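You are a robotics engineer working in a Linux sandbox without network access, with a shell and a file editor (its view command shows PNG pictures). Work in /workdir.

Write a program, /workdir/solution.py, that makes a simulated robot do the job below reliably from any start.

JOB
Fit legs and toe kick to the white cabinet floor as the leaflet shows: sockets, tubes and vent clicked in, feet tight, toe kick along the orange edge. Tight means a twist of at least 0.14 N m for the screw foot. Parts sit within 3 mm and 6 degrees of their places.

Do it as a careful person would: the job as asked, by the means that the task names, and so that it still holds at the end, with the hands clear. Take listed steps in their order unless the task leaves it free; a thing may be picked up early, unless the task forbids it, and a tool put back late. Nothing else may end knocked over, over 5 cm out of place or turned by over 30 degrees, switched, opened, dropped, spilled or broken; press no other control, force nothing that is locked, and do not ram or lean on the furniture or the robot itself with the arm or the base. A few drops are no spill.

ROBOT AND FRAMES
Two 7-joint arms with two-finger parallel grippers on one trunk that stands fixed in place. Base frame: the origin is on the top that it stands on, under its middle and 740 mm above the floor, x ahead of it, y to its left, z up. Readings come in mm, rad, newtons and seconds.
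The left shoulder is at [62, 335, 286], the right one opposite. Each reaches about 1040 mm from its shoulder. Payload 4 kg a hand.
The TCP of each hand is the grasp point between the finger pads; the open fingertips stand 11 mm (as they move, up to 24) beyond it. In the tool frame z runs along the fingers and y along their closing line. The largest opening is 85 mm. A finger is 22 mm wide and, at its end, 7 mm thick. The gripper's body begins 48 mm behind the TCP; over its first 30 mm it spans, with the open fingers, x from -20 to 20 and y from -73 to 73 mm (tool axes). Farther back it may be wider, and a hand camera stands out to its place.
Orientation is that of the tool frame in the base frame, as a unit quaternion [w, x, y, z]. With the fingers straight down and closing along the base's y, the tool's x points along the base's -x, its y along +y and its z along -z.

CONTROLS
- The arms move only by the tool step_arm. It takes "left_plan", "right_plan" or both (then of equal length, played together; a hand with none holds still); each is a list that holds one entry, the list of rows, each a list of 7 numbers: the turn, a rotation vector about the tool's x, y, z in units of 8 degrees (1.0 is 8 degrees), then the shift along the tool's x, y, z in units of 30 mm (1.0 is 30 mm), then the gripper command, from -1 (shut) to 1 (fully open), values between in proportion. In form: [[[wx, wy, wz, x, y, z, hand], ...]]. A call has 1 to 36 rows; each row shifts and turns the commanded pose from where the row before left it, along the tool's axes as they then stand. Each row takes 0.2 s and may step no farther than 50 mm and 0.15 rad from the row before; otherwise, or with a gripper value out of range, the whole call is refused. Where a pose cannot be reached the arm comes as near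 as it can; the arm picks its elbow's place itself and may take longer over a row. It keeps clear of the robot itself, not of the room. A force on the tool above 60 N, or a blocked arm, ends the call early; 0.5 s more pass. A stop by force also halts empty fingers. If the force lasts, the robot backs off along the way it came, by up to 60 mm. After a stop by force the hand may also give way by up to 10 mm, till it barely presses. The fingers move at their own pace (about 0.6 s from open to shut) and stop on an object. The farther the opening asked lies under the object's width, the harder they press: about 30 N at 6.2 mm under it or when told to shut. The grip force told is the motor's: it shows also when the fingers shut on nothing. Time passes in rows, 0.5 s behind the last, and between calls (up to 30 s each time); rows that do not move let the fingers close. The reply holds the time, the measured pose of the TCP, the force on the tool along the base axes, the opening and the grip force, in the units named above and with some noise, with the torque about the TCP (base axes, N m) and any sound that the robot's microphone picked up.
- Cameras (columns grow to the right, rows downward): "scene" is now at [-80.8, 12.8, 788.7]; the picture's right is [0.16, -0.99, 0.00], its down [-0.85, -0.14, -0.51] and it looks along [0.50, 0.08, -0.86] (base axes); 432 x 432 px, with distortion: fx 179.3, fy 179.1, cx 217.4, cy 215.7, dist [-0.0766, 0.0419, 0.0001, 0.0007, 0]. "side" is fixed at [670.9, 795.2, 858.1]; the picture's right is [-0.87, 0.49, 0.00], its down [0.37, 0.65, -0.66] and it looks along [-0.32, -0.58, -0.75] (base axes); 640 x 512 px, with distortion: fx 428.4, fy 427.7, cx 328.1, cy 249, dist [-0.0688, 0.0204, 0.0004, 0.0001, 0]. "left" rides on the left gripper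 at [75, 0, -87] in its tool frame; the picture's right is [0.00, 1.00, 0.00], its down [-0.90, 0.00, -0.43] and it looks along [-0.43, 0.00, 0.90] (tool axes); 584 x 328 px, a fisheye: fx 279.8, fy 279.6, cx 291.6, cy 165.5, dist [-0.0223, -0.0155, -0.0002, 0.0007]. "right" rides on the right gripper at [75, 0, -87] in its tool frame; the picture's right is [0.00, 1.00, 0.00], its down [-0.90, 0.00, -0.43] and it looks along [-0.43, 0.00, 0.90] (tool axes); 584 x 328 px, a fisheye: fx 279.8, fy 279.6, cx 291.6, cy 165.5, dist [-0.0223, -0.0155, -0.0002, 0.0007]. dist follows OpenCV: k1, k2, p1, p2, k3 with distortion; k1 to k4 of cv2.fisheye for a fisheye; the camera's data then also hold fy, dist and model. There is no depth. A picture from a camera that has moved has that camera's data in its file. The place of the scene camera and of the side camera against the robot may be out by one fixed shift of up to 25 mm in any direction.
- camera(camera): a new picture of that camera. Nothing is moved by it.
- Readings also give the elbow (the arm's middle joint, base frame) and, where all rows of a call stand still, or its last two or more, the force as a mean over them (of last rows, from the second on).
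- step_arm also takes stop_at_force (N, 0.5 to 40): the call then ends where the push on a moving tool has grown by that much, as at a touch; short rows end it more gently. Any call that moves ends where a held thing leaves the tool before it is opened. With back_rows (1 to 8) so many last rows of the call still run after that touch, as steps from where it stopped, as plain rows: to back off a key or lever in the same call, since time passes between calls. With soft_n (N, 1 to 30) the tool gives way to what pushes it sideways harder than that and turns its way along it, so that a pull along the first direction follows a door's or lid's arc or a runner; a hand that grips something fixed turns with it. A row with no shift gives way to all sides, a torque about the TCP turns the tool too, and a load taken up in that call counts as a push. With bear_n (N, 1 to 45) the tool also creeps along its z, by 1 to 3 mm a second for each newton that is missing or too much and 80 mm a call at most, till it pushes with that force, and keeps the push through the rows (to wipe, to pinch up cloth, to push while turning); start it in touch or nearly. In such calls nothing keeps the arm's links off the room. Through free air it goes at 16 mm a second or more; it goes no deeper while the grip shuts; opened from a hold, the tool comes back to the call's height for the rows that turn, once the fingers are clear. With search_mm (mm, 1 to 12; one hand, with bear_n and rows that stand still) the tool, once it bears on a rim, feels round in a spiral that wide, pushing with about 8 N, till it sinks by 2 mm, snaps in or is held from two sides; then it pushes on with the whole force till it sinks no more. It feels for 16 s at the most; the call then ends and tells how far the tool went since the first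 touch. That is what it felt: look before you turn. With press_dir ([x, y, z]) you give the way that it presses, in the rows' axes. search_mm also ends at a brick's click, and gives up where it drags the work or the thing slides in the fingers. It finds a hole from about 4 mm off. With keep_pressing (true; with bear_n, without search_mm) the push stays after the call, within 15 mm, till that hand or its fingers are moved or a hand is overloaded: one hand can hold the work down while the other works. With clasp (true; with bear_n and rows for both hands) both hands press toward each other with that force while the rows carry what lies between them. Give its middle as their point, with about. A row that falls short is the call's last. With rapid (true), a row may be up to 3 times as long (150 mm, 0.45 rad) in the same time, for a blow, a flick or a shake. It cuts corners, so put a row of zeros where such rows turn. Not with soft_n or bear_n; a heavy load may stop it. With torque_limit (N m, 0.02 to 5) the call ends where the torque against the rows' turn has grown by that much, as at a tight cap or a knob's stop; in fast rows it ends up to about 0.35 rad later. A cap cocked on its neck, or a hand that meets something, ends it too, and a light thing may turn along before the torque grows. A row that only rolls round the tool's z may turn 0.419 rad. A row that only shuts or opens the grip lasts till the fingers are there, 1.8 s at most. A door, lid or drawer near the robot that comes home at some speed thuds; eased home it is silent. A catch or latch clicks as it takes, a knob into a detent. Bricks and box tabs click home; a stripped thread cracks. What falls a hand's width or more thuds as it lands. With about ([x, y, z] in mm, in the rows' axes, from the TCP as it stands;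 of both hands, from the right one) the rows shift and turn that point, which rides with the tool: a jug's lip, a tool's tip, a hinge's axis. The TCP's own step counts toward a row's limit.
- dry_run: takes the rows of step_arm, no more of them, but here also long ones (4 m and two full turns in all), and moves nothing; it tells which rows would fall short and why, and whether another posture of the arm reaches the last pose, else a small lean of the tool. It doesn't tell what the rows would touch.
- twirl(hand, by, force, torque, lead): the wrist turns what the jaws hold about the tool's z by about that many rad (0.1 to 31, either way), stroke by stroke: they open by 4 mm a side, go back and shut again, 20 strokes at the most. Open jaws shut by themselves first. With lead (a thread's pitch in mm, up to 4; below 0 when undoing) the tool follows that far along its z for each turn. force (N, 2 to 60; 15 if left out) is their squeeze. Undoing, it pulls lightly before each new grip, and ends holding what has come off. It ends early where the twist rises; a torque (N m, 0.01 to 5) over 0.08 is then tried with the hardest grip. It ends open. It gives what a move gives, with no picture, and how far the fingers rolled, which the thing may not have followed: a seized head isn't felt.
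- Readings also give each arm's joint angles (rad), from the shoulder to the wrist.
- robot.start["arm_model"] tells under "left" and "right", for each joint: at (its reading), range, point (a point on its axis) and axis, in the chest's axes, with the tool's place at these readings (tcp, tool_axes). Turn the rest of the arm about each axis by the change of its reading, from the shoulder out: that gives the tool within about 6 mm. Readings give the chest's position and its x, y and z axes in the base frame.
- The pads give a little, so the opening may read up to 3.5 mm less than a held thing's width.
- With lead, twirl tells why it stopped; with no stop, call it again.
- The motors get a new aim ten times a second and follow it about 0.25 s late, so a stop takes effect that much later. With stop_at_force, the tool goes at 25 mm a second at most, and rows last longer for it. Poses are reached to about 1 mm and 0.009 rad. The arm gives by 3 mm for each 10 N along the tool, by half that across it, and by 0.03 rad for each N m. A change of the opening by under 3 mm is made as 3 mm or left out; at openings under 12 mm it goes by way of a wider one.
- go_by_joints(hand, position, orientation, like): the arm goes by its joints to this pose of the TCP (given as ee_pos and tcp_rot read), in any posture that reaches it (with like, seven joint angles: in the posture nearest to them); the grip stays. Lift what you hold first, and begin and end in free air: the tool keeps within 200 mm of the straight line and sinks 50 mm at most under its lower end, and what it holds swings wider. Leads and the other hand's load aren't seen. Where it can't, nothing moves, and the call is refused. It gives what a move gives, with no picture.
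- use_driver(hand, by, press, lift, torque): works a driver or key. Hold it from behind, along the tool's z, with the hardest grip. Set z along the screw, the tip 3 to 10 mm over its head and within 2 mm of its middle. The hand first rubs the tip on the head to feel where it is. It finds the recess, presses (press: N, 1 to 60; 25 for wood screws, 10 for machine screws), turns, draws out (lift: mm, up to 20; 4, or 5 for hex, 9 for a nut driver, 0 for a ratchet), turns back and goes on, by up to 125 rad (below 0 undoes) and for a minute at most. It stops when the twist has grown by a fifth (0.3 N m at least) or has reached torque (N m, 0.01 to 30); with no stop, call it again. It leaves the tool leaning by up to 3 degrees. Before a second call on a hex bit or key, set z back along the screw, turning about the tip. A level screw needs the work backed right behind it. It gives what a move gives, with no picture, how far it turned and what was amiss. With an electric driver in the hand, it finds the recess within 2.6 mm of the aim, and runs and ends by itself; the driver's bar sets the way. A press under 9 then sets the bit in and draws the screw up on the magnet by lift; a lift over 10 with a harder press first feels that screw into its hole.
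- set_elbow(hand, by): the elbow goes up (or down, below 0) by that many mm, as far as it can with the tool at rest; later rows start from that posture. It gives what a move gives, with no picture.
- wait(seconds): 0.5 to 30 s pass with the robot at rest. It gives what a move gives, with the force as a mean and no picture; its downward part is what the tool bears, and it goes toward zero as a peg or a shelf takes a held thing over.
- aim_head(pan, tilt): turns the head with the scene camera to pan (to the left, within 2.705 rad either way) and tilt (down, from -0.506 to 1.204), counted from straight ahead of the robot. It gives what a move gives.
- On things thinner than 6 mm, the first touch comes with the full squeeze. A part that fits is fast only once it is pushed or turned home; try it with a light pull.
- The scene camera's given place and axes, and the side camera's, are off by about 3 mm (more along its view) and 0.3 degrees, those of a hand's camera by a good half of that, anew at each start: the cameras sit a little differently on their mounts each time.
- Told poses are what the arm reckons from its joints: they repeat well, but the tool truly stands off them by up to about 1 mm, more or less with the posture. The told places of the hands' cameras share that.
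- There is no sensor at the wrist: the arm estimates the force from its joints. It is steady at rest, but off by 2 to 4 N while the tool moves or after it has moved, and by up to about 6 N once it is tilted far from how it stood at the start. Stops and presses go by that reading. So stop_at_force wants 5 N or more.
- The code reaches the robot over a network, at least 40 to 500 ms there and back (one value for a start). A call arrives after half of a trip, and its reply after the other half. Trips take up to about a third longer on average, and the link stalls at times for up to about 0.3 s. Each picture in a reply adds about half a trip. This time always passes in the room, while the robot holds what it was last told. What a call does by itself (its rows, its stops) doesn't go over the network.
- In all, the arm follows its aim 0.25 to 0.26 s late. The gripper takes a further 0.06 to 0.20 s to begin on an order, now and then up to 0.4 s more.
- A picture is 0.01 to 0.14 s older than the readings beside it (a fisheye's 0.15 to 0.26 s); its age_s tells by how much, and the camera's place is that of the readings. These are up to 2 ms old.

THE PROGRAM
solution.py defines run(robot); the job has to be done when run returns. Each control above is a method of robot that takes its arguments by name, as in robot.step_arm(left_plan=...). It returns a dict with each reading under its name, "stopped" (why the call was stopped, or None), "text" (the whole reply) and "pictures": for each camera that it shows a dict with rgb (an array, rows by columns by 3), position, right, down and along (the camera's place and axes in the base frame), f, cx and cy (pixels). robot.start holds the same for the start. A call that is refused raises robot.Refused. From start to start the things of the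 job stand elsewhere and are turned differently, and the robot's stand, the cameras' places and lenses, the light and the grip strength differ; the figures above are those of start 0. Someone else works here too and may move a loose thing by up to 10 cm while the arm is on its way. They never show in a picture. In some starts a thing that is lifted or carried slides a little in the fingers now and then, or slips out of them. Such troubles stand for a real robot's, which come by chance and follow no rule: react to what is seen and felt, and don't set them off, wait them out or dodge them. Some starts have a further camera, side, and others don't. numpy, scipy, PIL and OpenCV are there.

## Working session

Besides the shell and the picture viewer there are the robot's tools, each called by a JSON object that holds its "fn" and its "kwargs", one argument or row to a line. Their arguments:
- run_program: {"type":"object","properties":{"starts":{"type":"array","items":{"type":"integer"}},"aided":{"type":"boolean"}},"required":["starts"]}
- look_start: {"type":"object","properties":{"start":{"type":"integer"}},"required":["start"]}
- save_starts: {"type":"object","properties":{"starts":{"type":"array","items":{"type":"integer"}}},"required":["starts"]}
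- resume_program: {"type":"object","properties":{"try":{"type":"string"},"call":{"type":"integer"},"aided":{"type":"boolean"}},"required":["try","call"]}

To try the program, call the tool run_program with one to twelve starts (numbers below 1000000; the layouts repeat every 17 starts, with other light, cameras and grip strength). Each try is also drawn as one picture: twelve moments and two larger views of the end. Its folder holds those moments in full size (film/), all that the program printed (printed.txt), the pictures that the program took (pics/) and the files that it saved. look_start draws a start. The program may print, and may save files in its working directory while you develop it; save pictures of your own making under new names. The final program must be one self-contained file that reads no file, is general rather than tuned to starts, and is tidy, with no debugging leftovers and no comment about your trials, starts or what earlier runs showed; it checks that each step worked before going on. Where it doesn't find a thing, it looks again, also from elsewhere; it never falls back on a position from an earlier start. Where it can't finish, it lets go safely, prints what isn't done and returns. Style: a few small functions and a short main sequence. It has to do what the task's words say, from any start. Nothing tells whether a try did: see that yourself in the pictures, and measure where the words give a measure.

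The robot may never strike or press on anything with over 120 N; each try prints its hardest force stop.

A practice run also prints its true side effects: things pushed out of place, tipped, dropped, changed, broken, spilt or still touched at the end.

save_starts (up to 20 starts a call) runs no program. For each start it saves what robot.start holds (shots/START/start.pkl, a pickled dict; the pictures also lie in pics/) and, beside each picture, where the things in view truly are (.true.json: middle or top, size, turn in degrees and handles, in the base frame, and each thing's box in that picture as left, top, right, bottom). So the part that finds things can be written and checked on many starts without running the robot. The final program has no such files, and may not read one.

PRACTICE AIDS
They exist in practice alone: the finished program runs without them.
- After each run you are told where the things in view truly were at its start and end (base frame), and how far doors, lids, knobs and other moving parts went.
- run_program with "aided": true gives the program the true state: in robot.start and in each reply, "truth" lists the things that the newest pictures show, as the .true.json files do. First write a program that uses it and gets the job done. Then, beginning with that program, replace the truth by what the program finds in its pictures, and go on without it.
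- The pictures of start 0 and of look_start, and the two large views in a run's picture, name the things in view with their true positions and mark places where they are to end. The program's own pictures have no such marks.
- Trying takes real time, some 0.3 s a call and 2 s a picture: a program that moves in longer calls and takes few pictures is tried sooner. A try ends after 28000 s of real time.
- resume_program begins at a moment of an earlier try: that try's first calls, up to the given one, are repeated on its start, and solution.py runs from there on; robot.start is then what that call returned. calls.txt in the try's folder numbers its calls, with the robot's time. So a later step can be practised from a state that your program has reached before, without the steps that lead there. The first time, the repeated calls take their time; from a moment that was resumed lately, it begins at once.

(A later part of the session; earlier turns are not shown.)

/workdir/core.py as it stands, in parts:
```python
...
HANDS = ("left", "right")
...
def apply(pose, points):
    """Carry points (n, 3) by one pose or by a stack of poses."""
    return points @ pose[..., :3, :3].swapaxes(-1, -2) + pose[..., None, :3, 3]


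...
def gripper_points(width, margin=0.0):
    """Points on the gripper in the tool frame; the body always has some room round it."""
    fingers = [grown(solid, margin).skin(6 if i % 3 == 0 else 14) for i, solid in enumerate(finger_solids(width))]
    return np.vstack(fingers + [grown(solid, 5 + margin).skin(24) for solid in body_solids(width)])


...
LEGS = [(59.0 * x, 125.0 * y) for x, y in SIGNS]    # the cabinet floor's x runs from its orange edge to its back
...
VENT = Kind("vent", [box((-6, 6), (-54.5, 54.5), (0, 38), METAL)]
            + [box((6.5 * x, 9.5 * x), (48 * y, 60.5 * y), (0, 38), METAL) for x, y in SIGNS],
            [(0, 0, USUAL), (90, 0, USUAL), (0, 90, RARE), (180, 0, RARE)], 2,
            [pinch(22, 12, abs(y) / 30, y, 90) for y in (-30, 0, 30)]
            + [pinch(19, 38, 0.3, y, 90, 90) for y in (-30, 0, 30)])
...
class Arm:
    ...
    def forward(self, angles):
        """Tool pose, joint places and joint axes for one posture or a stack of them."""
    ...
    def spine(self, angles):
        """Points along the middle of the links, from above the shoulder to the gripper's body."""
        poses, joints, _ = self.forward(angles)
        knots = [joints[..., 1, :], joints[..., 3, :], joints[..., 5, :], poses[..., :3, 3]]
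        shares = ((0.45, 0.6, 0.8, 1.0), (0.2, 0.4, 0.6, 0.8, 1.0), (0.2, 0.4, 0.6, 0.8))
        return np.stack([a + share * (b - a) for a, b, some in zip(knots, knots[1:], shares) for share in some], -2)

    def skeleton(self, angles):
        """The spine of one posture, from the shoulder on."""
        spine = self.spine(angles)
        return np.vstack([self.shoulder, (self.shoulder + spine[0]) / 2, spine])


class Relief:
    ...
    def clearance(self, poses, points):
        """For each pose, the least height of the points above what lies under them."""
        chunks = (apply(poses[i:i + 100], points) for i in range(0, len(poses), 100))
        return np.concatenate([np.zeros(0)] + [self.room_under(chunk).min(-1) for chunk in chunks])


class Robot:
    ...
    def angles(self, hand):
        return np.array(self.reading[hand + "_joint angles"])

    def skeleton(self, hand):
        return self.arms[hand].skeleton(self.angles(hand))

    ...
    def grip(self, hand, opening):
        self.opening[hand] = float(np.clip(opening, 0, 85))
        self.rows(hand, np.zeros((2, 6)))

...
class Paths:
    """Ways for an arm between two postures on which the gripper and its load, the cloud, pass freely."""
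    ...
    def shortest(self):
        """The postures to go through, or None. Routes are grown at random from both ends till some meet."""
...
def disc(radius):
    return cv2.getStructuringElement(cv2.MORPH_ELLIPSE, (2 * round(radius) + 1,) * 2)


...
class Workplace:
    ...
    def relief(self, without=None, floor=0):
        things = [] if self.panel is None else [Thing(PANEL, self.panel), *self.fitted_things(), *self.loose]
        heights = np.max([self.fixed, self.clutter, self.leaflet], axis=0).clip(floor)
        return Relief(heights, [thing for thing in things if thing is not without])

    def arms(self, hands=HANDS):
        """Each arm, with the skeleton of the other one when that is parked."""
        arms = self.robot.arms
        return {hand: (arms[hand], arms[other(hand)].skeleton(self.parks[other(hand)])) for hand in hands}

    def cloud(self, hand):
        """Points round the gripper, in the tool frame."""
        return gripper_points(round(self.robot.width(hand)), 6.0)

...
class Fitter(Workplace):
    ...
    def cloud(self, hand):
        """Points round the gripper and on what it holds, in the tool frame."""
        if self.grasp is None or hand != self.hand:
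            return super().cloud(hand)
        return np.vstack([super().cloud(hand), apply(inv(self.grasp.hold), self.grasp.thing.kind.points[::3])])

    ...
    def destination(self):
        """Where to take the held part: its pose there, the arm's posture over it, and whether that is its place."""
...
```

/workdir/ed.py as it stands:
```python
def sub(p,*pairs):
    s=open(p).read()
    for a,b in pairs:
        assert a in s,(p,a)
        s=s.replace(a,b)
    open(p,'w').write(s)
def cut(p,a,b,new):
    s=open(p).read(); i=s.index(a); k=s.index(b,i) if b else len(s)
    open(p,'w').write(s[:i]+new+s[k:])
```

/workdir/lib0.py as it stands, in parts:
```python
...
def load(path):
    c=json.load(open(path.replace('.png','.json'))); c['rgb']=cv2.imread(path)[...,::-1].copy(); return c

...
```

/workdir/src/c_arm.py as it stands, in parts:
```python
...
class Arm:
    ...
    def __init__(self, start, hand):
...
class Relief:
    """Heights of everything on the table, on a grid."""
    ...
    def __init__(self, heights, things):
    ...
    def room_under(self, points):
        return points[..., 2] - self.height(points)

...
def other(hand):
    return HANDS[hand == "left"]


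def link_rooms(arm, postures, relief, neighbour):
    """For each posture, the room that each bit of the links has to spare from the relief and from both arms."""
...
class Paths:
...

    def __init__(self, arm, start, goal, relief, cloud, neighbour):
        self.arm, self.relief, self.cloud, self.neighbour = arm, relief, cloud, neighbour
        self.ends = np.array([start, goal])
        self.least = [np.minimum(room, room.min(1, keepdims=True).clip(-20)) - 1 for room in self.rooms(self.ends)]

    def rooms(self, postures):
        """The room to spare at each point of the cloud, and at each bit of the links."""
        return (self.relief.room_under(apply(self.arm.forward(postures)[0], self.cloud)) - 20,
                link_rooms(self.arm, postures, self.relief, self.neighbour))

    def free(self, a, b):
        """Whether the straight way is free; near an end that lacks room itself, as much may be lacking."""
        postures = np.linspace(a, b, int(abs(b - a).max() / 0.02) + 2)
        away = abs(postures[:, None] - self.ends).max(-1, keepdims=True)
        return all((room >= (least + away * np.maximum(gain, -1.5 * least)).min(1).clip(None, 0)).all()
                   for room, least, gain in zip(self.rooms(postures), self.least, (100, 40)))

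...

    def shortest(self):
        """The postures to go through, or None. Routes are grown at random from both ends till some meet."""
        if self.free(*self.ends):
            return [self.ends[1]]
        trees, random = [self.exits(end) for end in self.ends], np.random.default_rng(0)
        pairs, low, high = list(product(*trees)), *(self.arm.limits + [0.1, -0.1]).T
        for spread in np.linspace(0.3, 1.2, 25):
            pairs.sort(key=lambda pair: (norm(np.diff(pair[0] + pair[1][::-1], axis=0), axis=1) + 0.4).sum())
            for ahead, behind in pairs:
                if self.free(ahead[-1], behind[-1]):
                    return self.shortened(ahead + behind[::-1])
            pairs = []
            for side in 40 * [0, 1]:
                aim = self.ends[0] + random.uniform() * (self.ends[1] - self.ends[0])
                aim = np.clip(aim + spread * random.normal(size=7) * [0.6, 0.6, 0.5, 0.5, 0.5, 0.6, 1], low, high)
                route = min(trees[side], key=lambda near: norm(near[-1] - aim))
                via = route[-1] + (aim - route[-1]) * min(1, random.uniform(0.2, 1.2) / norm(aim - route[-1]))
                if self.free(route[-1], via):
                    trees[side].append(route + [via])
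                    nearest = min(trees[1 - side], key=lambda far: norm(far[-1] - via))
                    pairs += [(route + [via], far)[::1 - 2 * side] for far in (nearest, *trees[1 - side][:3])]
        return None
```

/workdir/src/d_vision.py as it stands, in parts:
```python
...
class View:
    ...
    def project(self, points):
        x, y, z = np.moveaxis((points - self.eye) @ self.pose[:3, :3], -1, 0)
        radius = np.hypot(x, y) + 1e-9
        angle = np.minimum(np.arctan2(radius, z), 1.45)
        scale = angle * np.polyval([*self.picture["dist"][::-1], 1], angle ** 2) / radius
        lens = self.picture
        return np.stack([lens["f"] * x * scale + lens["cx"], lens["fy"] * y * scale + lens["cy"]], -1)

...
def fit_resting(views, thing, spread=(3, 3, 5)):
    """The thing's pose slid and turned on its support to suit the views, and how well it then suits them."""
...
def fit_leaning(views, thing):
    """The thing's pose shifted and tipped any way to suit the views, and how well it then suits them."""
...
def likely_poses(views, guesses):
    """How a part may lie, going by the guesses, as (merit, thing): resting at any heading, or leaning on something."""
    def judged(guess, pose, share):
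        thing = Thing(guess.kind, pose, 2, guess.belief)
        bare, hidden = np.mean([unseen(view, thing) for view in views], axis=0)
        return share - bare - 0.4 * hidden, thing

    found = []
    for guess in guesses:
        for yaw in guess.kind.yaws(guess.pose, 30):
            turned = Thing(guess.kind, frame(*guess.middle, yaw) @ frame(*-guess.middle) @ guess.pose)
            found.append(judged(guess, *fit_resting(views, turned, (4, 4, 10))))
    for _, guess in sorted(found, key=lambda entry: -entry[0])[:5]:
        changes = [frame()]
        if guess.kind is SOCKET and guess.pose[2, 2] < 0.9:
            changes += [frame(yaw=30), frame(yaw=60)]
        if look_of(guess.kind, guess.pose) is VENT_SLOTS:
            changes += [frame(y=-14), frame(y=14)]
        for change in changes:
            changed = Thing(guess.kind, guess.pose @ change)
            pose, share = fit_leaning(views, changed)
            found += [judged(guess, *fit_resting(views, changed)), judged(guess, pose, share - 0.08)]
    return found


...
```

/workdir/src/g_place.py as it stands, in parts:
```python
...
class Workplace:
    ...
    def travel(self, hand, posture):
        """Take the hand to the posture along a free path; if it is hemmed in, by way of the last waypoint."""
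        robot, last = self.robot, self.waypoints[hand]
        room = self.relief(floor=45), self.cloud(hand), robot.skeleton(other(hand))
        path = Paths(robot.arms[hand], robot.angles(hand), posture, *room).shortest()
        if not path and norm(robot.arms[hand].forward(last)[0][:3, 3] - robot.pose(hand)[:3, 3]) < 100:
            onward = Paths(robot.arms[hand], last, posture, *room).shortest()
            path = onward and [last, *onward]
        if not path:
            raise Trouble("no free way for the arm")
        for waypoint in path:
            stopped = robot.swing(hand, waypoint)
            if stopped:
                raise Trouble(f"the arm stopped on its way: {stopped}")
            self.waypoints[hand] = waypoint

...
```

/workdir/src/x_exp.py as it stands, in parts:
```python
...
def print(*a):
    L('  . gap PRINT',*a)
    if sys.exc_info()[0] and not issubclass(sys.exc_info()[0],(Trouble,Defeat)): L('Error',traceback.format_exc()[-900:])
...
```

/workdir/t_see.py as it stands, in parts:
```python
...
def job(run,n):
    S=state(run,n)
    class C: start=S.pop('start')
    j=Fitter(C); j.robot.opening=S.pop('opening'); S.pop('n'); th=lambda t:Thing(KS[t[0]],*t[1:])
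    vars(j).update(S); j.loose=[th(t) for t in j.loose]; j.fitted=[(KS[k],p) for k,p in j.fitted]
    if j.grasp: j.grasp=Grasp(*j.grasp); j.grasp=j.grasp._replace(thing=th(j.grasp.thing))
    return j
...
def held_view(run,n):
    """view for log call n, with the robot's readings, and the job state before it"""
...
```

```bash
cd /workdir; cat > t_k.py <<'E'
from t_see import *
cams=pickle.load(open('runs/036_start309/cams.pk','rb'))
j=job('036_start309',521); r=j.robot; r.reading={**r.reading,**cams[521]}
A=r.arms['right']; a=r.angles('right'); b=np.array(cams[527]['right_joint angles'])
room=j.relief(floor=45), j.cloud('right'), r.skeleton('left')
p,q,f=j.destination()
P=Paths(A,a,q,*room).shortest(); np.set_printoptions(precision=2,suppress=True,linewidth=200)
print(a,b); print(np.c_[P,A.forward(np.array(P))[0][:,:3,3]])
leg=apply(j.panel,np.array([[59,125,115.]]))[0]; print(leg)
def near(x,y,cloud):
    Q=np.linspace(x,y,200); T=A.forward(Q)[0]
    d=norm(apply(T,cloud)-leg,axis=-1); s=norm(A.spine(Q)-leg,axis=-1)
    print('cloud %.0f at %d'%(d.min(),d.min(1).argmin()),cloud[d.min(0).argmin()],'spine %.0f at %d/%d'%(s.min(),s.min(1).argmin(),s.min(0).argmin()),'tcp z min',T[:,2,3].min(),'clear',j.relief().clearance(T,cloud).min())
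for x,y in zip([a]+P,P): near(x,y,room[1])
c=np.array(cams[533]['right_joint angles']); j.grasp=None
P=Paths(A,c,np.r_[j.parks['right'][:6],c[6]],j.relief(floor=45),j.cloud('right'),r.skeleton('left')).shortest(); print(np.c_[P,A.forward(np.array(P))[0][:,:3,3]])
for x,y in zip([c]+P,P): near(x,y,j.cloud('right'))
E
python3 t_k.py
```

```text
[ 1.48  0.76 -0.01  1.81  1.34  1.1  -2.5 ] [ 0.41  0.96 -0.06  1.31 -0.93  1.45  2.31]
[[  1.41   0.36  -0.12   1.32   1.1    1.48  -1.64 367.37 125.46 491.85]
 [  0.45   0.88   0.01   1.29  -0.97   1.53   2.26 395.75 114.04 221.43]
 [  0.45   0.96   0.01   1.32  -0.97   1.47   2.34 395.75 114.04 171.43]]
[386.12 -62.28 115.  ]
cloud 137 at 0 [-31.  78. -37.] spine 220 at 0/12 tcp z min 171.8518737322495 clear 70.22793070159787
cloud 89 at 117 [-65.27  19.15  58.35] spine 184 at 150/12 tcp z min 195.61346995168242 clear 37.05866521972959
cloud 89 at 199 [-69. -51. -68.] spine 170 at 199/12 tcp z min 171.42697706571926 clear 69.99999999515369
[[  -1.15   -0.02    0.01    1.78    0.      1.39    2.32  180.09 -603.69  340.  ]]
cloud 73 at 15 [-31. -78. -37.] spine 154 at 16/12 tcp z min 170.34568738873008 clear 63.619611544034456
```

```bash
cd /workdir; cat > t_k2.py <<'E'
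from t_see import *
ims=[]
for n in (512,517,521,540):
    v,j=held_view('036_start309',n); im=cv2.resize(v.picture['rgb'][...,::-1].copy(),None,fx=1.5,fy=1.5)
    for x,y in LEGS:
        a=np.linspace(0,6.3,60)
        for r,z in ((25.3,113),(24.9,26)):
            px=v.project(apply(j.panel,np.c_[x+r*np.cos(a),y+r*np.sin(a),z+0*a]))*1.5
            for p in px: cv2.circle(im,tuple(np.round(p).astype(int).tolist()),1,(0,0,255),-1)
    cv2.putText(im,str(n),(5,25),0,0.8,(0,255,255),2); ims.append(im)
cv2.imwrite('v/a.png',np.vstack([np.hstack(ims[:2]),np.hstack(ims[2:])]))
cams=pickle.load(open('runs/036_start309/cams.pk','rb'))
j=job('036_start309',517); r=j.robot; r.reading={**r.reading,**cams[517]}
A=r.arms['right']; a=r.angles('right')
room=j.relief(floor=45), j.cloud('right'), r.skeleton('left')
p,q,f=j.destination()
P=Paths(A,a,q,*room).shortest(); np.set_printoptions(precision=2,suppress=True,linewidth=200)
print(a); print(np.c_[P,A.forward(np.array(P))[0][:,:3,3]])
leg=apply(j.panel,np.array([[59,125,115.]]))[0]; print(leg)
def near(x,y,cloud):
    Q=np.linspace(x,y,200); T=A.forward(Q)[0]
    d=norm(apply(T,cloud)-leg,axis=-1); s=norm(A.spine(Q)-leg,axis=-1)
    print('cloud %.0f at %d'%(d.min(),d.min(1).argmin()),cloud[d.min(0).argmin()],'spine %.0f at %d/%d'%(s.min(),s.min(1).argmin(),s.min(0).argmin()),'tcp z min',T[:,2,3].min(),'clear',j.relief().clearance(T,cloud).min())
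    print(T[::20,:3,3])
for x,y in zip([a]+P,P): near(x,y,room[1])
E
python3 t_k2.py
```

```text
[ 0.27  0.7  -0.02  1.68 -0.14  1.27 -0.22]
[[  1.43   0.44  -0.07   1.6    1.15   1.3   -1.96 367.15 125.89 371.44]
 [  1.47   0.76  -0.02   1.82   1.34   1.1   -2.5  367.15 125.89 171.44]]
[386.12 -62.28 115.  ]
cloud 33 at 132 [-74.61  -9.61  73.61] spine 116 at 67/12 tcp z min 112.28389436250086 clear 23.618208003240397
[[ 372.6  -190.99  112.28]
 [ 373.54 -186.64  119.95]
 [ 380.59 -178.14  131.2 ]
 [ 391.78 -163.43  146.4 ]
 [ 404.64 -141.09  165.84]
 [ 416.32 -110.55  189.69]
 [ 423.95  -72.06  218.03]
 [ 424.73  -26.72  250.81]
 [ 416.31   23.57  287.89]
 [ 396.85   76.29  329.  ]]
cloud 137 at 199 [-31.  78. -37.] spine 220 at 199/12 tcp z min 171.44422421525496 clear 70.00000000007482
[[367.15 125.89 371.44]
 [368.62 129.71 352.07]
 [369.75 132.77 332.45]
 [370.53 135.01 312.59]
 [370.98 136.42 292.55]
 [371.1  136.97 272.34]
 [370.9  136.61 252.02]
 [370.39 135.33 231.62]
 [369.57 133.09 211.18]
 [368.46 129.87 190.77]]
```

View /workdir/v/a.png

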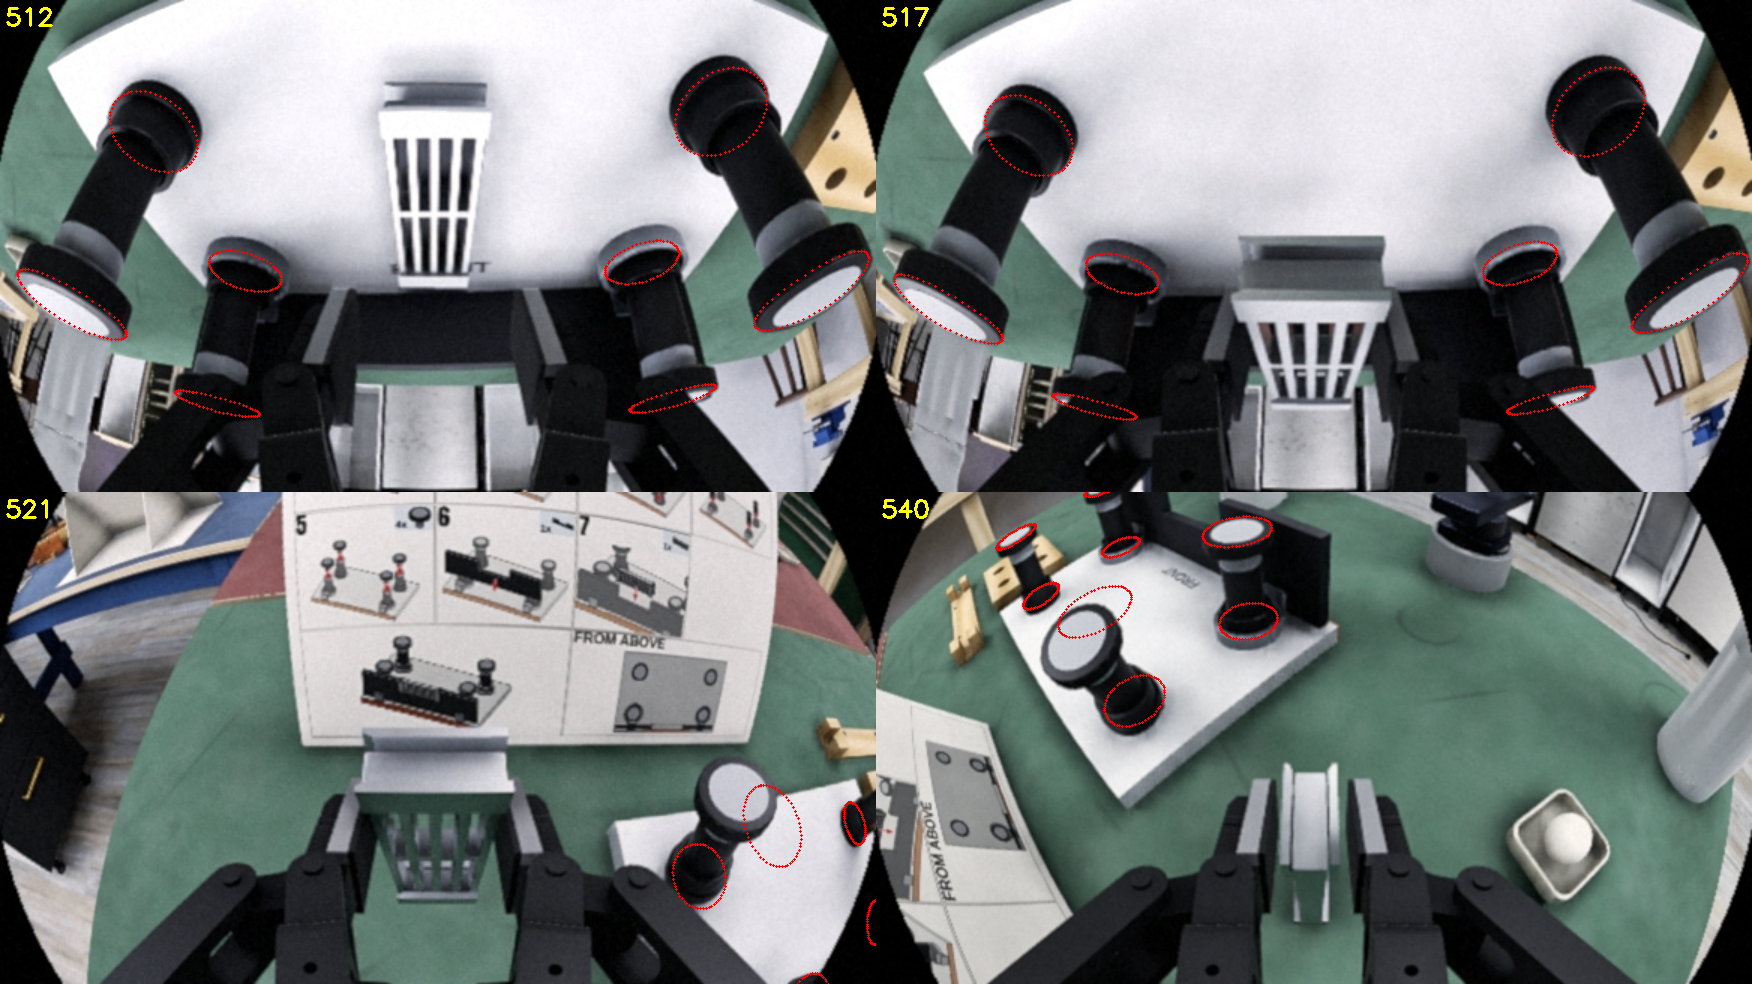

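```bash
cd /workdir; cat > t_k3.py <<'E'
from t_see import *
np.set_printoptions(precision=1,suppress=True,linewidth=200)
cams=pickle.load(open('runs/036_start309/cams.pk','rb'))
j=job('036_start309',517); r=j.robot; r.reading={**r.reading,**cams[517]}
A=r.arms['right']; a=r.angles('right')
b=np.array([1.43,0.44,-0.07,1.6,1.15,1.3,-1.96])
room=j.relief(floor=45), j.cloud('right'), r.skeleton('left')
p,q,f=j.destination(); b=Paths(A,a,q,*room).shortest()[0]
leg=apply(j.panel,np.array([[59,125,0.]]))[0]
def dist(P):
    rr=norm(P[...,:2]-leg[:2],axis=-1); z=P[...,2]
    d1=np.hypot((rr-25.3).clip(0),np.maximum(103-z,z-115).clip(0)); d2=np.hypot((rr-15.7).clip(0),(z-103).clip(0))
    return np.minimum(d1,d2)
held=apply(inv(j.grasp.hold),VENT.points); grip=gripper_points(38)
Q=np.linspace(a,b,41); T=A.forward(Q)[0]
for t in range(0,36,2):
    H=apply(T[t],held); Gp=apply(T[t],grip); i=dist(H).argmin(); k=dist(Gp).argmin()
    print(t,T[t,:3,3],'vent %.0f'%dist(H)[i],H[i],'grip %.0f'%dist(Gp)[k],grip[k],Gp[k])
E
python3 t_k3.py; grep -n "go_by\|linear" *.py | grep -v "^solution\|^tidy" | head
```

```text
0 [ 372.6 -191.   112.3] vent 84 [ 384.  -172.   104.9] grip 45 [ 25. -72. -43.] [ 416.4 -119.3  136.9]
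2 [ 372.2 -189.2  115.7] vent 83 [ 387.4 -170.4  107.3] grip 39 [ 25. -72. -43.] [ 413.1 -114.5  135.9]
4 [ 373.5 -186.7  119.9] vent 80 [ 392.7 -167.8  111.1] grip 35 [ 25. -72. -43.] [ 411.4 -109.5  136.1]
6 [ 376.4 -183.1  125. ] vent 77 [ 395.5 -164.4  115.9] grip 33 [ 25. -72. -43.] [ 411.4 -103.9  137.7]
8 [ 380.5 -178.3  131.1] vent 73 [ 395.6 -160.1  121.2] grip 32 [ 25. -72. -43.] [412.8 -97.5 140.7]
10 [ 385.7 -171.9  138.1] vent 69 [ 397.  -154.5  127.3] grip 34 [ 25. -72. -43.] [415.3 -89.8 145.3]
12 [ 391.6 -163.7  146.1] vent 64 [ 399.4 -147.4  134.2] grip 37 [  6.3 -50.  -19.5] [ 397.8 -110.1  142.6]
14 [ 397.9 -153.7  155.2] vent 59 [ 395.7 -142.   135.7] grip 39 [  6.3 -50.  -19.5] [ 403.3 -100.1  150.1]
16 [ 404.4 -141.6  165.4] vent 53 [ 390.6 -134.5  139.1] grip 41 [-13.  -34.    4.5] [ 390.  -114.1  145.8]
18 [ 410.5 -127.5  176.7] vent 46 [ 385.  -128.5  136.5] grip 42 [-11.  -26.5  22.5] [ 401.  -115.9  143.5]
20 [ 416.1 -111.4  189. ] vent 38 [ 388.1 -121.1  133.1] grip 44 [-11.  -26.5  22.5] [ 409.3 -100.3  155. ]
22 [420.6 -93.3 202.5] vent 28 [ 380.8 -111.7  128.6] grip 54 [-11.  -26.5  22.5] [416.8 -82.3 168. ]
24 [423.8 -73.3 217.1] vent 15 [ 381.1 -100.   123.2] grip 68 [-11.  -26.5  22.5] [423.  -61.9 182.5]
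26 [425.3 -51.6 232.8] vent 20 [392.4 -77.1 134.8] grip 86 [-11.  -26.5  22.5] [427.4 -39.4 198.5]
28 [424.8 -28.4 249.6] vent 33 [401.8 -51.4 148.2] grip 108 [-11.  -26.5  22.5] [429.7 -15.  216. ]
30 [422.1  -3.9 267.4] vent 52 [408.8 -23.1 163.5] grip 134 [-11.  -19.   22.5] [428.8   4.1 237.8]
32 [416.8  21.5 286.3] vent 78 [410.2 -19.4 189.6] grip 160 [-11.   19.   22.5] [421.9  -4.6 269.5]
34 [408.9  47.6 306.2] vent 104 [410.6   3.5 209.3] grip 184 [-11.   26.5  22.5] [415.5  15.5 290.2]
core.py:501:                return self.call("go_by_joints", hand=hand, position=places[-1].tolist(),
```

```bash
cd /workdir; cp -r src src_v2; python3 - <<'E'
from ed import *
sub('src/c_arm.py',
("""        self.arm, self.relief, self.cloud, self.neighbour = arm, relief, cloud, neighbour
""","""        self.arm, self.relief, self.cloud, self.neighbour = arm, relief, cloud, neighbour
        self.widened = Relief(cv2.dilate(relief.heights, disc(18 / Relief.CELL)), [])
"""),
('''        """The room to spare at each point of the cloud, and at each bit of the links."""
        return (self.relief.room_under(apply(self.arm.forward(postures)[0], self.cloud)) - 20,
                link_rooms(self.arm, postures, self.relief, self.neighbour))
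''','''        """The room to spare straight under each point of the cloud, round about it, and at each bit of the links."""
        points = apply(self.arm.forward(postures)[0], self.cloud)
        return (self.relief.room_under(points) - 20, self.widened.room_under(points) - 18,
                link_rooms(self.arm, postures, self.relief, self.neighbour))
'''),
("self.least, (100, 40))","self.least, (100, 100, 40))"))
E
cat dev.py | head -20
cat > t_wide.py <<'E'
from t_see import *
import time,sys,random
np.set_printoptions(precision=2,suppress=True,linewidth=200)
class Old(Paths):
    def rooms(s,p):
        a,b,c=Paths.rooms(s,p); return a,a,c
runs=sys.argv[1:]
tot=np.zeros(6)
for run in runs:
    cams=pickle.load(open(glob.glob(f'runs/{run}*/cams.pk')[0],'rb')); ks=sorted(cams)
    ns=sorted(int(f.split('_')[-1][:-3]) for f in glob.glob(f'runs/{run}*/state_*.pk'))
    for n in ns:
        if n not in cams: continue
        nxt=[k for k in ks if k>n]
        if not nxt: continue
        j=job(run,n); r=j.robot; r.reading={**r.reading,**cams[n]}; R2=cams[nxt[0]]
        for h in HANDS:
            a=r.angles(h); b=np.array(R2[h+'_joint angles'])
            if abs(a-b).max()<0.05: continue
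            if h==j.hand: sk=r.skeleton(other(h))
            else: sk=r.arms[other(h)].skeleton(np.array(R2[other(h)+'_joint angles']))
            room=j.relief(floor=45),j.cloud(h),sk; out=[]
            for C in (Old,Paths):
                t=time.time(); P=C(r.arms[h],a,b,*room).shortest(); out+=[len(P) if P else 0,time.time()-t,abs(np.diff([a]+P,axis=0)).max(1).sum() if P else 0]
            tot+=out
            if not out[0] or not out[3] or out[3]>out[0]+1 or out[4]>3 or out[5]>out[2]+1: print(run,n,h,j.grasp and j.grasp.thing.kind.name,np.array(out),flush=True)
    print(run,'total',tot,flush=True)
E
(timeout 400 python3 t_wide.py 036_start300 036_start302 036_start303 036_start309 > /tmp/w1.txt 2>&1 & timeout 400 python3 t_wide.py 036_start305 036_start306 036_start307 036_start308 > /tmp/w2.txt 2>&1; wait); cat /tmp/w1.txt /tmp/w2.txt
```

```text
import os,json,glob,re,sys,pickle,numpy as np,cv2
src=''.join(open(f).read() for f in sorted(glob.glob('/workdir/src/[a-h]_*.py')))
open('/workdir/core.py','w').write(src)
from core import *
np.set_printoptions(precision=2,suppress=True,linewidth=170)
CAM=np.eye(4); CAM[:3,:3]=np.array([[0,1,0],[-0.9034,0,-0.4288],[-0.4288,0,0.9034]]).T; CAM[:3,3]=75,0,-87
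def loadview(f,width=85):
    c=json.load(open(f[:-4]+'.json')); c['rgb']=cv2.imread(f)[...,::-1].copy()
    v=View(c,'left' if 'left' in f else 'right',told_pose(c),[],None); v.tool=v.pose@inv(CAM); v.name=f
    v.hidden=[apply(v.tool,c) for c in finger_clouds(width)]+[s.skin(20) for s in MAST]+[Round(50,0,0,345,ROBOT,60,y).skin(30) for y in (-330,330)]
    return v
def overlay(v,items,half=None,scale=4,gamma=0.7,mask=True,centre=None,dots=True):
    im=(255*(v.picture['rgb'][...,::-1]/255.)**gamma).astype(np.uint8)
    k,p=items[0]; uv=v.project(apply(p,k.points)); c=(uv.min(0)+uv.max(0))/2 if centre is None else np.array(centre)
    if half is None: half=int(np.ptp(uv,axis=0).max()/2+12); scale=200/half
    M=np.array([[scale,0,scale*(half-c[0])],[0,scale,scale*(half-c[1])]],float); n=int(2*half*scale)
    o=cv2.warpAffine(im,M,(n,n),flags=cv2.INTER_CUBIC)
    if mask:
        m=cv2.warpAffine(v.free,M,(n,n)); cs,_=cv2.findContours((m>0.5).astype(np.uint8),cv2.RETR_LIST,cv2.CHAIN_APPROX_NONE); cv2.drawContours(o,cs,-1,(255,128,0),1)
    for k,p in items if dots else []:
036_start300 209 right None [ 4.    7.51  3.56  0.   10.59  0.  ]
036_start300 222 right tube [ 3.    1.96  3.43  0.   12.33  0.  ]
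036_start300 585 right vent [2.   0.11 2.86 2.   0.17 3.9 ]
036_start300 total [101.    13.99 104.98 100.    31.88  97.96]
036_start302 207 right None [ 3.    8.78  3.43  0.   18.93  0.  ]
036_start302 239 right None [ 3.    0.74  3.56  0.   17.39  0.  ]
036_start302 378 right None [ 3.    1.69  1.95  0.   10.25  0.  ]
036_start302 400 right None [ 5.   12.27  5.62  0.   14.83  0.  ]
036_start302 413 right tube [ 4.   14.89  4.59  0.   13.69  0.  ]
036_start302 566 right toe kick [ 2.    0.09  1.17  0.   12.73  0.  ]
036_start302 707 right vent [1.   0.03 3.14 3.   0.23 3.58]
036_start302 total [212.    59.21 224.49 199.   128.53 198.61]
036_start303 249 left None [3.   0.34 5.43 6.   2.06 4.15]
036_start303 670 right vent [2.   0.27 0.78 4.   0.24 0.91]
036_start303 total [302.    63.66 319.87 299.   135.95 292.12]
036_start309 495 left vent [1.   0.02 1.91 3.   0.13 2.26]
036_start309 total [407.    67.47 436.67 412.   141.05 411.4 ]
036_start305 394 right toe kick [ 3.    0.12  1.41  0.   13.41  0.  ]
036_start305 466 right vent [ 3.    4.38  3.15  0.   11.47  0.  ]
036_start305 total [ 95.     7.76 107.47  94.    28.74 104.4 ]
036_start306 286 right None [ 2.    8.04  2.69  3.   12.94  3.09]
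036_start306 616 right vent [4.   9.53 3.14 0.   8.46 0.  ]
036_start306 628 right None [5.   1.36 2.3  0.   6.18 0.  ]
036_start306 total [200.    29.92 216.37 203.    61.53 210.43]
036_start307 326 left None [3.   0.84 1.68 5.   0.62 2.15]
036_start307 394 right None [ 2.    0.08  2.57  0.   15.37  0.  ]
036_start307 406 right foot [1.   0.01 1.32 0.   8.21 0.  ]
036_start307 428 right toe kick [ 2.    0.08  1.17  0.   12.67  0.  ]
036_start307 568 right None [ 0.   15.57  0.    0.   15.34  0.  ]
036_start307 599 right vent [3.   0.26 3.18 3.   0.31 4.22]
036_start307 614 right None [3.   0.16 3.09 3.   0.21 4.26]
036_start307 1016 right None [3.   0.19 3.01 3.   0.23 4.21]
036_start307 1028 right vent [2.   0.11 2.83 2.   0.15 3.84]
036_start307 total [304.    50.46 324.45 313.   119.7  321.48]
036_start308 371 left None [ 1.    0.02  2.06  0.   14.92  0.  ]
036_start308 382 left foot [1.   0.01 0.75 2.   4.08 1.32]
036_start308 394 left None [2.   0.3  1.34 0.   8.44 0.  ]
036_start308 404 left foot [3.   0.47 1.07 0.   7.47 0.  ]
036_start308 636 right None [1.   0.03 4.14 3.   0.43 4.33]
036_start308 646 right vent [3.   0.28 3.61 4.   8.24 3.47]
036_start308 total [395.    54.83 415.42 409.   168.56 410.49]
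```

```bash
cd /workdir; grep -H "INSPECT" runs/03[0-6]_*/log.txt | grep -v "start301\|036_start309\|036_start304" | sed 's/runs\///;s/\/log.txt://;s/ranked gap INSPECT//' | cut -c1-170 | awk '{m=$3+0; if (m<0.55) print}' | head -90
```

```text
036_start300  .  0.29(400,-121,9,u0.00) 0.26(400,-122,9,u-0.21) vent(400.4,-121.5,9.5) yaw-90.0 up0.00 
036_start300  .  0.41(312,38,36,u1.00) 0.41(312,38,36,u-1.00) vent(312.6,38.7,37.0) yaw26.1 up1.00 
036_start300  .  0.44(302,49,35,u0.96) 0.44(302,49,35,u-0.96) vent(302.3,49.4,35.6) yaw25.7 up0.96 
036_start302  .  -0.10(457,29,15,u0.00) -0.25(468,22,37,u-1.00) tube(457.2,29.6,15.7) yaw93.3 up0.00 
036_start302  .  -0.07(468,41,37,u-1.00) -0.16(462,36,36,u-1.00) tube(468.5,41.8,37.5) yaw180.0 up-1.00 
036_start302  .  0.05(456,-17,15,u0.00) -0.00(462,-45,43,u-0.98) tube(456.8,-17.5,15.7) yaw89.7 up0.00 
036_start302  .  0.15(217,146,78,u0.00) 0.14(205,152,78,u0.00) vent(217.4,146.0,78.5) yaw52.0 up0.00 
036_start302  .  0.07(197,177,37,u0.98) 0.07(197,177,37,u-0.98) vent(197.6,177.3,37.8) yaw-176.4 up0.98 
036_start302  .  0.39(308,-143,9,u0.16) 0.32(308,-143,10,u-0.14) vent(308.0,-143.9,9.8) yaw178.7 up0.16 
036_start303  .  0.51(329,328,19,u0.05) 0.44(329,329,9,u0.00) vent(329.7,328.3,19.6) yaw-68.8 up0.05 
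036_start303  .  0.04(239,34,78,u0.00) 0.04(243,27,78,u0.00) vent(239.6,34.2,78.5) yaw-1.2 up0.00 
036_start303  .  0.11(186,-68,60,u0.00) 0.04(249,-56,36,u1.00) vent(186.4,-68.9,60.5) yaw112.2 up0.00 
036_start303  .  0.24(243,279,78,u0.00) 0.12(245,288,78,u0.00) vent(243.8,279.7,78.5) yaw80.8 up0.00 
036_start306  .  0.38(301,108,36,u1.00) 0.32(310,131,36,u1.00) vent(301.5,108.0,37.0) yaw159.9 up1.00 
036_start307  .  0.06(169,344,19,u1.00) 0.05(168,344,19,u-1.00) vent(169.8,344.6,19.0) yaw85.8 up1.00 
036_start307  .  0.12(223,30,78,u0.00) 0.10(257,-16,18,u-1.00) vent(223.7,30.7,78.5) yaw107.9 up0.00 
036_start307  .  0.11(254,315,78,u0.00) 0.02(238,335,27,u0.00) vent(254.1,315.5,78.5) yaw-46.3 up0.00 
036_start307  .  0.32(467,-161,2,u0.20) 0.28(468,-190,2,u-0.20) vent(467.9,-161.9,3.0) yaw-178.3 up0.20 
036_start307  .  0.05(-70,-102,60,u0.00) 0.00(-75,-76,60,u0.00) vent(-70.7,-102.6,60.5) yaw-53.4 up0.00 
036_start307  .  0.20(409,785,7,u0.42) 0.14(395,764,19,u-1.00) vent(409.8,785.6,7.7) yaw65.0 up0.42 
036_start307  .  0.15(-46,761,18,u-1.00) 0.15(-46,761,18,u1.00) vent(-46.6,761.8,18.3) yaw-89.3 up-1.00 
036_start307  .  0.17(367,765,21,u1.00) 0.11(368,764,19,u-1.00) vent(367.5,765.2,21.8) yaw90.1 up1.00 
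036_start307  .  0.26(415,788,1,u0.41) 0.14(404,764,19,u1.00) vent(415.6,788.2,1.6) yaw90.5 up0.41 
036_start307  .  0.09(213,34,78,u0.00) 0.09(211,-14,19,u-1.00) vent(213.8,34.5,78.5) yaw143.4 up0.00 
036_start308  .  0.42(577,-141,15,u0.00) -0.09(590,-136,37,u1.00) tube(577.1,-141.9,15.7) yaw-8.9 up0.00 T(0.1,0.1,0.7) y-9.0 t90 
036_start308  .  0.13(286,81,78,u0.00) 0.10(271,56,36,u1.00) vent(286.6,81.3,78.5) yaw-3.9 up0.00 
036_start308  .  0.12(253,17,37,u-1.00) 0.12(254,18,36,u1.00) vent(253.7,17.3,37.0) yaw-175.8 up-1.00 
036_start308  .  0.13(447,-155,85,u-0.02) 0.13(448,-154,76,u-0.08) vent(447.8,-155.8,85.2) yaw-11.6 up-0.02 
```

```bash
cd /workdir; cp src_v2/c_arm.py src/c_arm.py; python3 - <<'E'
from ed import *
sub('src/c_arm.py',
("""    def __init__(self, arm, start, goal, relief, cloud, neighbour):
        self.arm, self.relief, self.cloud, self.neighbour = arm, relief, cloud, neighbour
""","""    def __init__(self, arm, start, goal, reliefs, cloud, neighbour):
        self.arm, self.reliefs, self.cloud, self.neighbour = arm, reliefs, cloud, neighbour
"""),
('''        """The room to spare at each point of the cloud, and at each bit of the links."""
        return (self.relief.room_under(apply(self.arm.forward(postures)[0], self.cloud)) - 20,
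                link_rooms(self.arm, postures, self.relief, self.neighbour))
''','''        """The room to spare at each bit of the links, and at each point of the cloud over each relief."""
        points = apply(self.arm.forward(postures)[0], self.cloud)
        return (link_rooms(self.arm, postures, self.reliefs[0], self.neighbour),
                *(relief.room_under(points) - 20 for relief in self.reliefs))
'''),
("self.least, (100, 40))","self.least, (40, 100, 100))"),
("    def shortest(self):","    def shortest(self, rounds):"),
("np.linspace(0.3, 1.2, 25):","0.3 + 0.0375 * np.arange(rounds):"),
("""*trees[1 - side][:3])]
        return None
""",'''*trees[1 - side][:3])]
        return None


def free_path(arm, start, goal, relief, cloud, neighbour):
    """The postures to go through, giving the parts a wide berth if that is easily done; None if there is no way."""
    widened = Relief(cv2.dilate(relief.heights.clip(None, 120), disc(18 / Relief.CELL)), [])
    return (Paths(arm, start, goal, [relief, widened], cloud, neighbour).shortest(2)
            or Paths(arm, start, goal, [relief], cloud, neighbour).shortest(25))
'''))
sub('src/g_place.py',
("Paths(robot.arms[hand], robot.angles(hand), posture, *room).shortest()","free_path(robot.arms[hand], robot.angles(hand), posture, *room)"),
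("Paths(robot.arms[hand], last, posture, *room).shortest()","free_path(robot.arms[hand], last, posture, *room)"))
E
cat > t_wide.py <<'E'
from t_see import *
import time,sys,random
np.set_printoptions(precision=2,suppress=True,linewidth=200)
runs=sys.argv[1:]
tot=np.zeros(6); N=0; fall=0
for run in runs:
    cams=pickle.load(open(glob.glob(f'runs/{run}*/cams.pk')[0],'rb')); ks=sorted(cams)
    ns=sorted(int(f.split('_')[-1][:-3]) for f in glob.glob(f'runs/{run}*/state_*.pk'))
    for n in ns:
        if n not in cams: continue
        nxt=[k for k in ks if k>n]
        if not nxt: continue
        j=job(run,n); r=j.robot; r.reading={**r.reading,**cams[n]}; R2=cams[nxt[0]]
        for h in HANDS:
            a=r.angles(h); b=np.array(R2[h+'_joint angles'])
            if abs(a-b).max()<0.05: continue
            if h==j.hand: sk=r.skeleton(other(h))
            else: sk=r.arms[other(h)].skeleton(np.array(R2[other(h)+'_joint angles']))
            rel=j.relief(floor=45); W=Relief(cv2.dilate(rel.heights.clip(None,120),disc(9)),[]); out=[]
            for rs,k in (([rel],25),([rel,W],2)):
                t=time.time(); P=Paths(r.arms[h],a,b,rs,j.cloud(h),sk).shortest(k); out+=[len(P) if P else 0,time.time()-t,abs(np.diff([a]+P,axis=0)).max(1).sum() if P else 0]
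            N+=1
            if out[3]: tot+=out
            else: fall+=1
            if not out[0] or not out[3] and out[0]<3 or out[3]>out[0]+1 or out[5]>out[2]+1: print(run,n,h,j.grasp and j.grasp.thing.kind.name,np.array(out),flush=True)
    print(run,'total',N,'fallbacks',fall,tot,flush=True)
E
python3 -c "import dev"; (timeout 300 python3 t_wide.py 036_start300 036_start302 036_start309 > /tmp/w1.txt 2>&1 & timeout 300 python3 t_wide.py 036_start305 036_start307 036_start308 > /tmp/w2.txt 2>&1; wait); cat /tmp/w1.txt /tmp/w2.txt
```

```text
036_start300 total 59 fallbacks 4 [87.    2.51 91.07 93.    4.4  91.87]
036_start302 566 right toe kick [2.   0.05 1.17 0.   0.69 0.  ]
036_start302 total 119 fallbacks 11 [175.     5.27 189.1  183.     8.71 190.98]
036_start309 495 left vent [1.   0.01 1.91 3.   0.13 2.26]
036_start309 total 188 fallbacks 11 [280.     7.56 305.9  293.    13.16 309.  ]
036_start305 total 56 fallbacks 2 [ 89.     2.16 102.91  93.     3.38 104.54]
036_start307 428 right toe kick [2.   0.06 1.17 0.   0.79 0.  ]
036_start307 568 right None [0.   9.56 0.   0.   0.85 0.  ]
036_start307 total 117 fallbacks 4 [191.     5.31 209.83 203.     8.12 214.21]
036_start308 total 173 fallbacks 7 [273.     7.34 293.17 292.    11.71 298.81]
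```

```bash
cd /workdir; grep -H "INSPECT" runs/0*/log.txt | sed 's/runs\///;s/\/log.txt://;s/ranked gap INSPECT//' | grep -v "vent(" | awk '{m=$3+0; if (m>0.25 && m<0.6) print}' | cut -c1-170 | head -50
```

```text
024_start18  .  0.58(216,294,34,u1.00) 0.58(216,294,34,u1.00) 0.58(216,294,34,u1.00) 0.58(216,294,34,u1.00) 0.56(216,294,32,u1.00) socket(216.3,294.5,34.6) yaw0.5 up1.00 
024_start18  .  0.46(355,510,26,u-0.49) 0.32(355,510,27,u-0.50) 0.25(354,510,24,u0.60) 0.24(354,509,24,u-0.21) 0.23(354,510,24,u0.60) socket(355.8,510.5,26.5) yaw-126.5 u
024_start18  .  0.29(269,92,42,u0.60) 0.27(269,93,42,u0.60) 0.27(268,93,42,u0.60) 0.22(268,93,39,u0.63) 0.22(268,94,39,u0.62) socket(269.7,93.0,42.4) yaw88.2 up0.60 T(-1.
024_start19  .  0.49(229,295,17,u-1.00) 0.48(229,295,17,u-1.00) 0.47(229,295,17,u-1.00) 0.40(229,295,18,u-1.00) 0.40(229,295,18,u-1.00) socket(229.2,295.6,17.7) yaw160.5 
024_start19  .  0.56(309,-79,35,u1.00) 0.56(309,-79,35,u1.00) 0.52(309,-79,36,u1.00) 0.52(309,-79,36,u1.00) 0.26(309,-79,36,u-1.00) socket(309.2,-79.4,35.5) yaw-3.8 up1.0
024_start19  .  0.59(276,-138,31,u1.00) 0.59(276,-138,31,u1.00) 0.59(276,-138,31,u1.00) 0.43(277,-138,33,u1.00) 0.27(278,-140,37,u1.00) clip(277.0,-138.6,31.3) yaw-177.1 
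024_start19  .  0.53(405,-130,62,u1.00) 0.53(405,-130,62,u1.00) 0.52(405,-130,62,u1.00) 0.30(404,-130,65,u1.00) 0.17(405,-130,73,u1.00) tube(405.2,-130.4,62.7) yaw4.1 up1
024_start20  .  0.59(281,-60,34,u1.00) 0.59(281,-60,34,u1.00) 0.58(281,-60,34,u1.00) 0.58(281,-60,34,u1.00) 0.51(281,-60,36,u1.00) socket(281.9,-60.1,35.0) yaw0.6 up1.00 
024_start24  .  0.59(279,233,34,u1.00) 0.59(279,233,34,u1.00) 0.59(279,233,34,u1.00) 0.59(279,233,34,u1.00) 0.45(279,233,32,u1.00) socket(279.8,233.4,34.4) yaw2.0 up1.00 
024_start57  .  0.59(272,-111,34,u1.00) 0.58(272,-111,34,u1.00) 0.58(272,-111,34,u1.00) 0.58(272,-111,34,u1.00) 0.44(272,-111,36,u1.00) socket(272.3,-111.3,34.7) yaw3.1 u
024_start57  .  0.56(247,134,30,u1.00) 0.56(247,134,30,u1.00) 0.56(247,134,30,u1.00) 0.42(247,134,33,u1.00) 0.27(249,133,37,u1.00) clip(247.3,135.0,31.0) yaw-176.3 up1.00
025_start36  .  0.58(283,-138,34,u1.00) 0.26(283,-138,36,u-1.00) socket(283.6,-138.3,34.1) yaw3.6 up1.00 T(-0.4,-0.3,-1.9) y2.0 t0 
025_start36  .  0.58(400,-134,35,u1.00) 0.31(399,-131,27,u1.00) socket(400.7,-134.9,35.1) yaw-3.3 up1.00 T(0.7,0.1,-1.9) y-94.0 t0 
025_start36  .  0.42(160,-260,14,u-0.01) 0.31(170,-266,15,u0.00) tube(160.3,-260.1,14.6) yaw-5.7 up-0.01 T(-0.7,-1.1,-0.4) y144.0 t90 
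025_start36  .  0.37(576,-142,15,u0.00) -0.13(591,-132,37,u1.00) tube(576.9,-142.5,15.7) yaw-9.0 up0.00 T(-0.1,-0.5,0.7) y-9.0 t90 
025_start41  .  0.56(326,-11,35,u1.00) 0.28(326,-11,36,u-1.00) socket(326.1,-11.0,35.3) yaw8.2 up1.00 T(0.1,-0.0,-1.7) y-171.0 t0 
025_start41  .  0.47(222,-214,21,u1.00) -0.05(209,-210,21,u0.67) foot(222.5,-214.3,21.7) yaw0.0 up1.00 T(-0.5,0.7,-0.3) y133.0 t0 
025_start61  .  0.55(288,468,17,u1.00) 0.27(288,468,18,u-1.00) socket(288.3,468.3,17.2) yaw4.6 up1.00 T(0.3,0.3,-1.8) y108.0 t0 
025_start61  .  0.59(379,25,34,u1.00) 0.26(379,24,36,u-1.00) socket(379.2,25.1,34.3) yaw2.0 up1.00 T(0.2,0.1,-1.7) y92.0 t0 
025_start61  .  0.36(267,19,59,u0.98) 0.29(262,21,65,u1.00) tube(267.3,19.4,59.6) yaw0.4 up0.98 T(6.3,-0.6,-3.4) y-162.0 t0 
025_start61  .  0.46(481,195,8,u-0.14) 0.29(479,199,15,u0.00) tube(481.1,195.9,8.7) yaw-73.2 up-0.14 
025_start74  .  0.57(264,146,34,u1.00) 0.27(264,146,36,u-1.00) socket(264.5,146.6,34.9) yaw0.6 up1.00 T(-1.5,1.6,-1.1) y90.0 t0 
025_start74  .  0.54(256,401,18,u-1.00) 0.19(256,401,18,u1.00) socket(256.0,401.8,18.5) yaw150.0 up-1.00 T(-1.0,0.8,-0.5) y-115.0 t180 
025_start74  .  0.43(349,228,24,u-0.22) 0.16(351,228,24,u0.60) socket(349.1,228.1,24.6) yaw-132.1 up-0.22 T(-0.9,1.1,-0.4) y96.0 t102 
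025_start74  .  0.49(57,-405,15,u0.00) 0.18(64,-404,8,u0.03) tube(57.0,-405.9,15.7) yaw8.5 up0.00 T(0.0,1.1,-0.3) y-171.0 t89 
033_start102  .  0.58(270,244,33,u0.97) 0.24(270,244,36,u-1.00) socket(270.9,244.9,33.8) yaw10.9 up0.97 T(0.9,0.9,-1.2) y103.0 t14 
033_start112  .  0.58(478,-191,43,u1.00) 0.36(479,-220,43,u1.00) toe kick(478.1,-192.0,43.7) yaw3.2 up1.00 T(0.1,1.0,-0.3) y-87.0 t0 
034_start117  .  0.59(453,-31,21,u-1.00) 0.03(470,-41,25,u0.00) foot(453.6,-31.8,21.7) yaw180.0 up-1.00 T(-0.4,0.2,-0.3) y-124.0 t180 
034_start125  .  0.59(265,-105,35,u1.00) 0.32(268,-105,27,u1.00) socket(265.2,-105.1,35.0) yaw2.1 up1.00 T(0.2,-0.1,-2.0) y-104.0 t0 
034_start142  .  0.56(318,303,18,u1.00) 0.27(318,303,18,u-1.00) socket(318.6,303.2,18.5) yaw0.0 up1.00 T(-0.4,-0.8,-0.5) y-136.0 t0 
034_start146  .  0.59(293,444,17,u1.00) 0.24(293,444,18,u-1.00) socket(293.7,444.8,17.3) yaw12.2 up1.00 T(0.7,-0.2,-1.7) y12.0 t0 
036_start308  .  0.42(577,-141,15,u0.00) -0.09(590,-136,37,u1.00) tube(577.1,-141.9,15.7) yaw-8.9 up0.00 T(0.1,0.1,0.7) y-9.0 t90 
```

```bash
cd /workdir; python3 - <<'E'
from ed import *
sub('src/d_vision.py',
("""            pose, share = fit_leaning(views, changed)
            found += [judged(guess, *fit_resting(views, changed)), judged(guess, pose, share - 0.08)]
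""","""            found.append(judged(guess, *fit_resting(views, changed)))
            pose, share = fit_leaning(views, changed)
            if share > 0.5:     # tipped at will, any outline finds some edges
                found.append(judged(guess, pose, share - 0.08))
"""))
E
cat > t_k3.py <<'E'
from t_see import *
np.set_printoptions(precision=2,suppress=True,linewidth=200)
cams=pickle.load(open('runs/036_start309/cams.pk','rb'))
j=job('036_start309',517); r=j.robot; r.reading={**r.reading,**cams[517]}
A=r.arms['right']; a=r.angles('right')
room=j.relief(floor=45), j.cloud('right'), r.skeleton('left')
p,q,f=j.destination(); P=free_path(A,a,q,*room); print(np.c_[P,A.forward(np.array(P))[0][:,:3,3]])
leg=apply(j.panel,np.array([[59,125,0.]]))[0]
def dist(P):
    rr=norm(P[...,:2]-leg[:2],axis=-1); z=P[...,2]
    d1=np.hypot((rr-25.3).clip(0),np.maximum(103-z,z-115).clip(0)); d2=np.hypot((rr-15.7).clip(0),(z-103).clip(0))
    return np.minimum(d1,d2)
held=apply(inv(j.grasp.hold),VENT.points); grip=gripper_points(38)
for x,y in zip([a]+P,P):
    T=A.forward(np.linspace(x,y,81))[0]; print(dist(apply(T,held)).min(),dist(apply(T,grip)).min())
E
python3 t_k3.py; cat src/[a-h]_*.py > solution.py; python3 -m py_compile solution.py; awk 'length>120' solution.py | wc -l; wc -l solution.py; python3 -m pyflakes solution.py 2>&1 | head; grep -n "Paths(\|shortest(" solution.py; cp solution.py tidy_v2.py
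```

```text
[[  1.4    0.36  -0.13   1.32   1.1    1.48  -1.64 367.15 125.89 491.44]
 [  1.47   0.76  -0.02   1.82   1.34   1.1   -2.5  367.15 125.89 171.44]]
42.62276200343316 40.71177695639131
143.976858935665 123.28849674658295
0
1931 solution.py
python3.13: No module named pyflakes
557:    def shortest(self, rounds):
584:    return (Paths(arm, start, goal, [relief, widened], cloud, neighbour).shortest(2)
585:            or Paths(arm, start, goal, [relief], cloud, neighbour).shortest(25))
```

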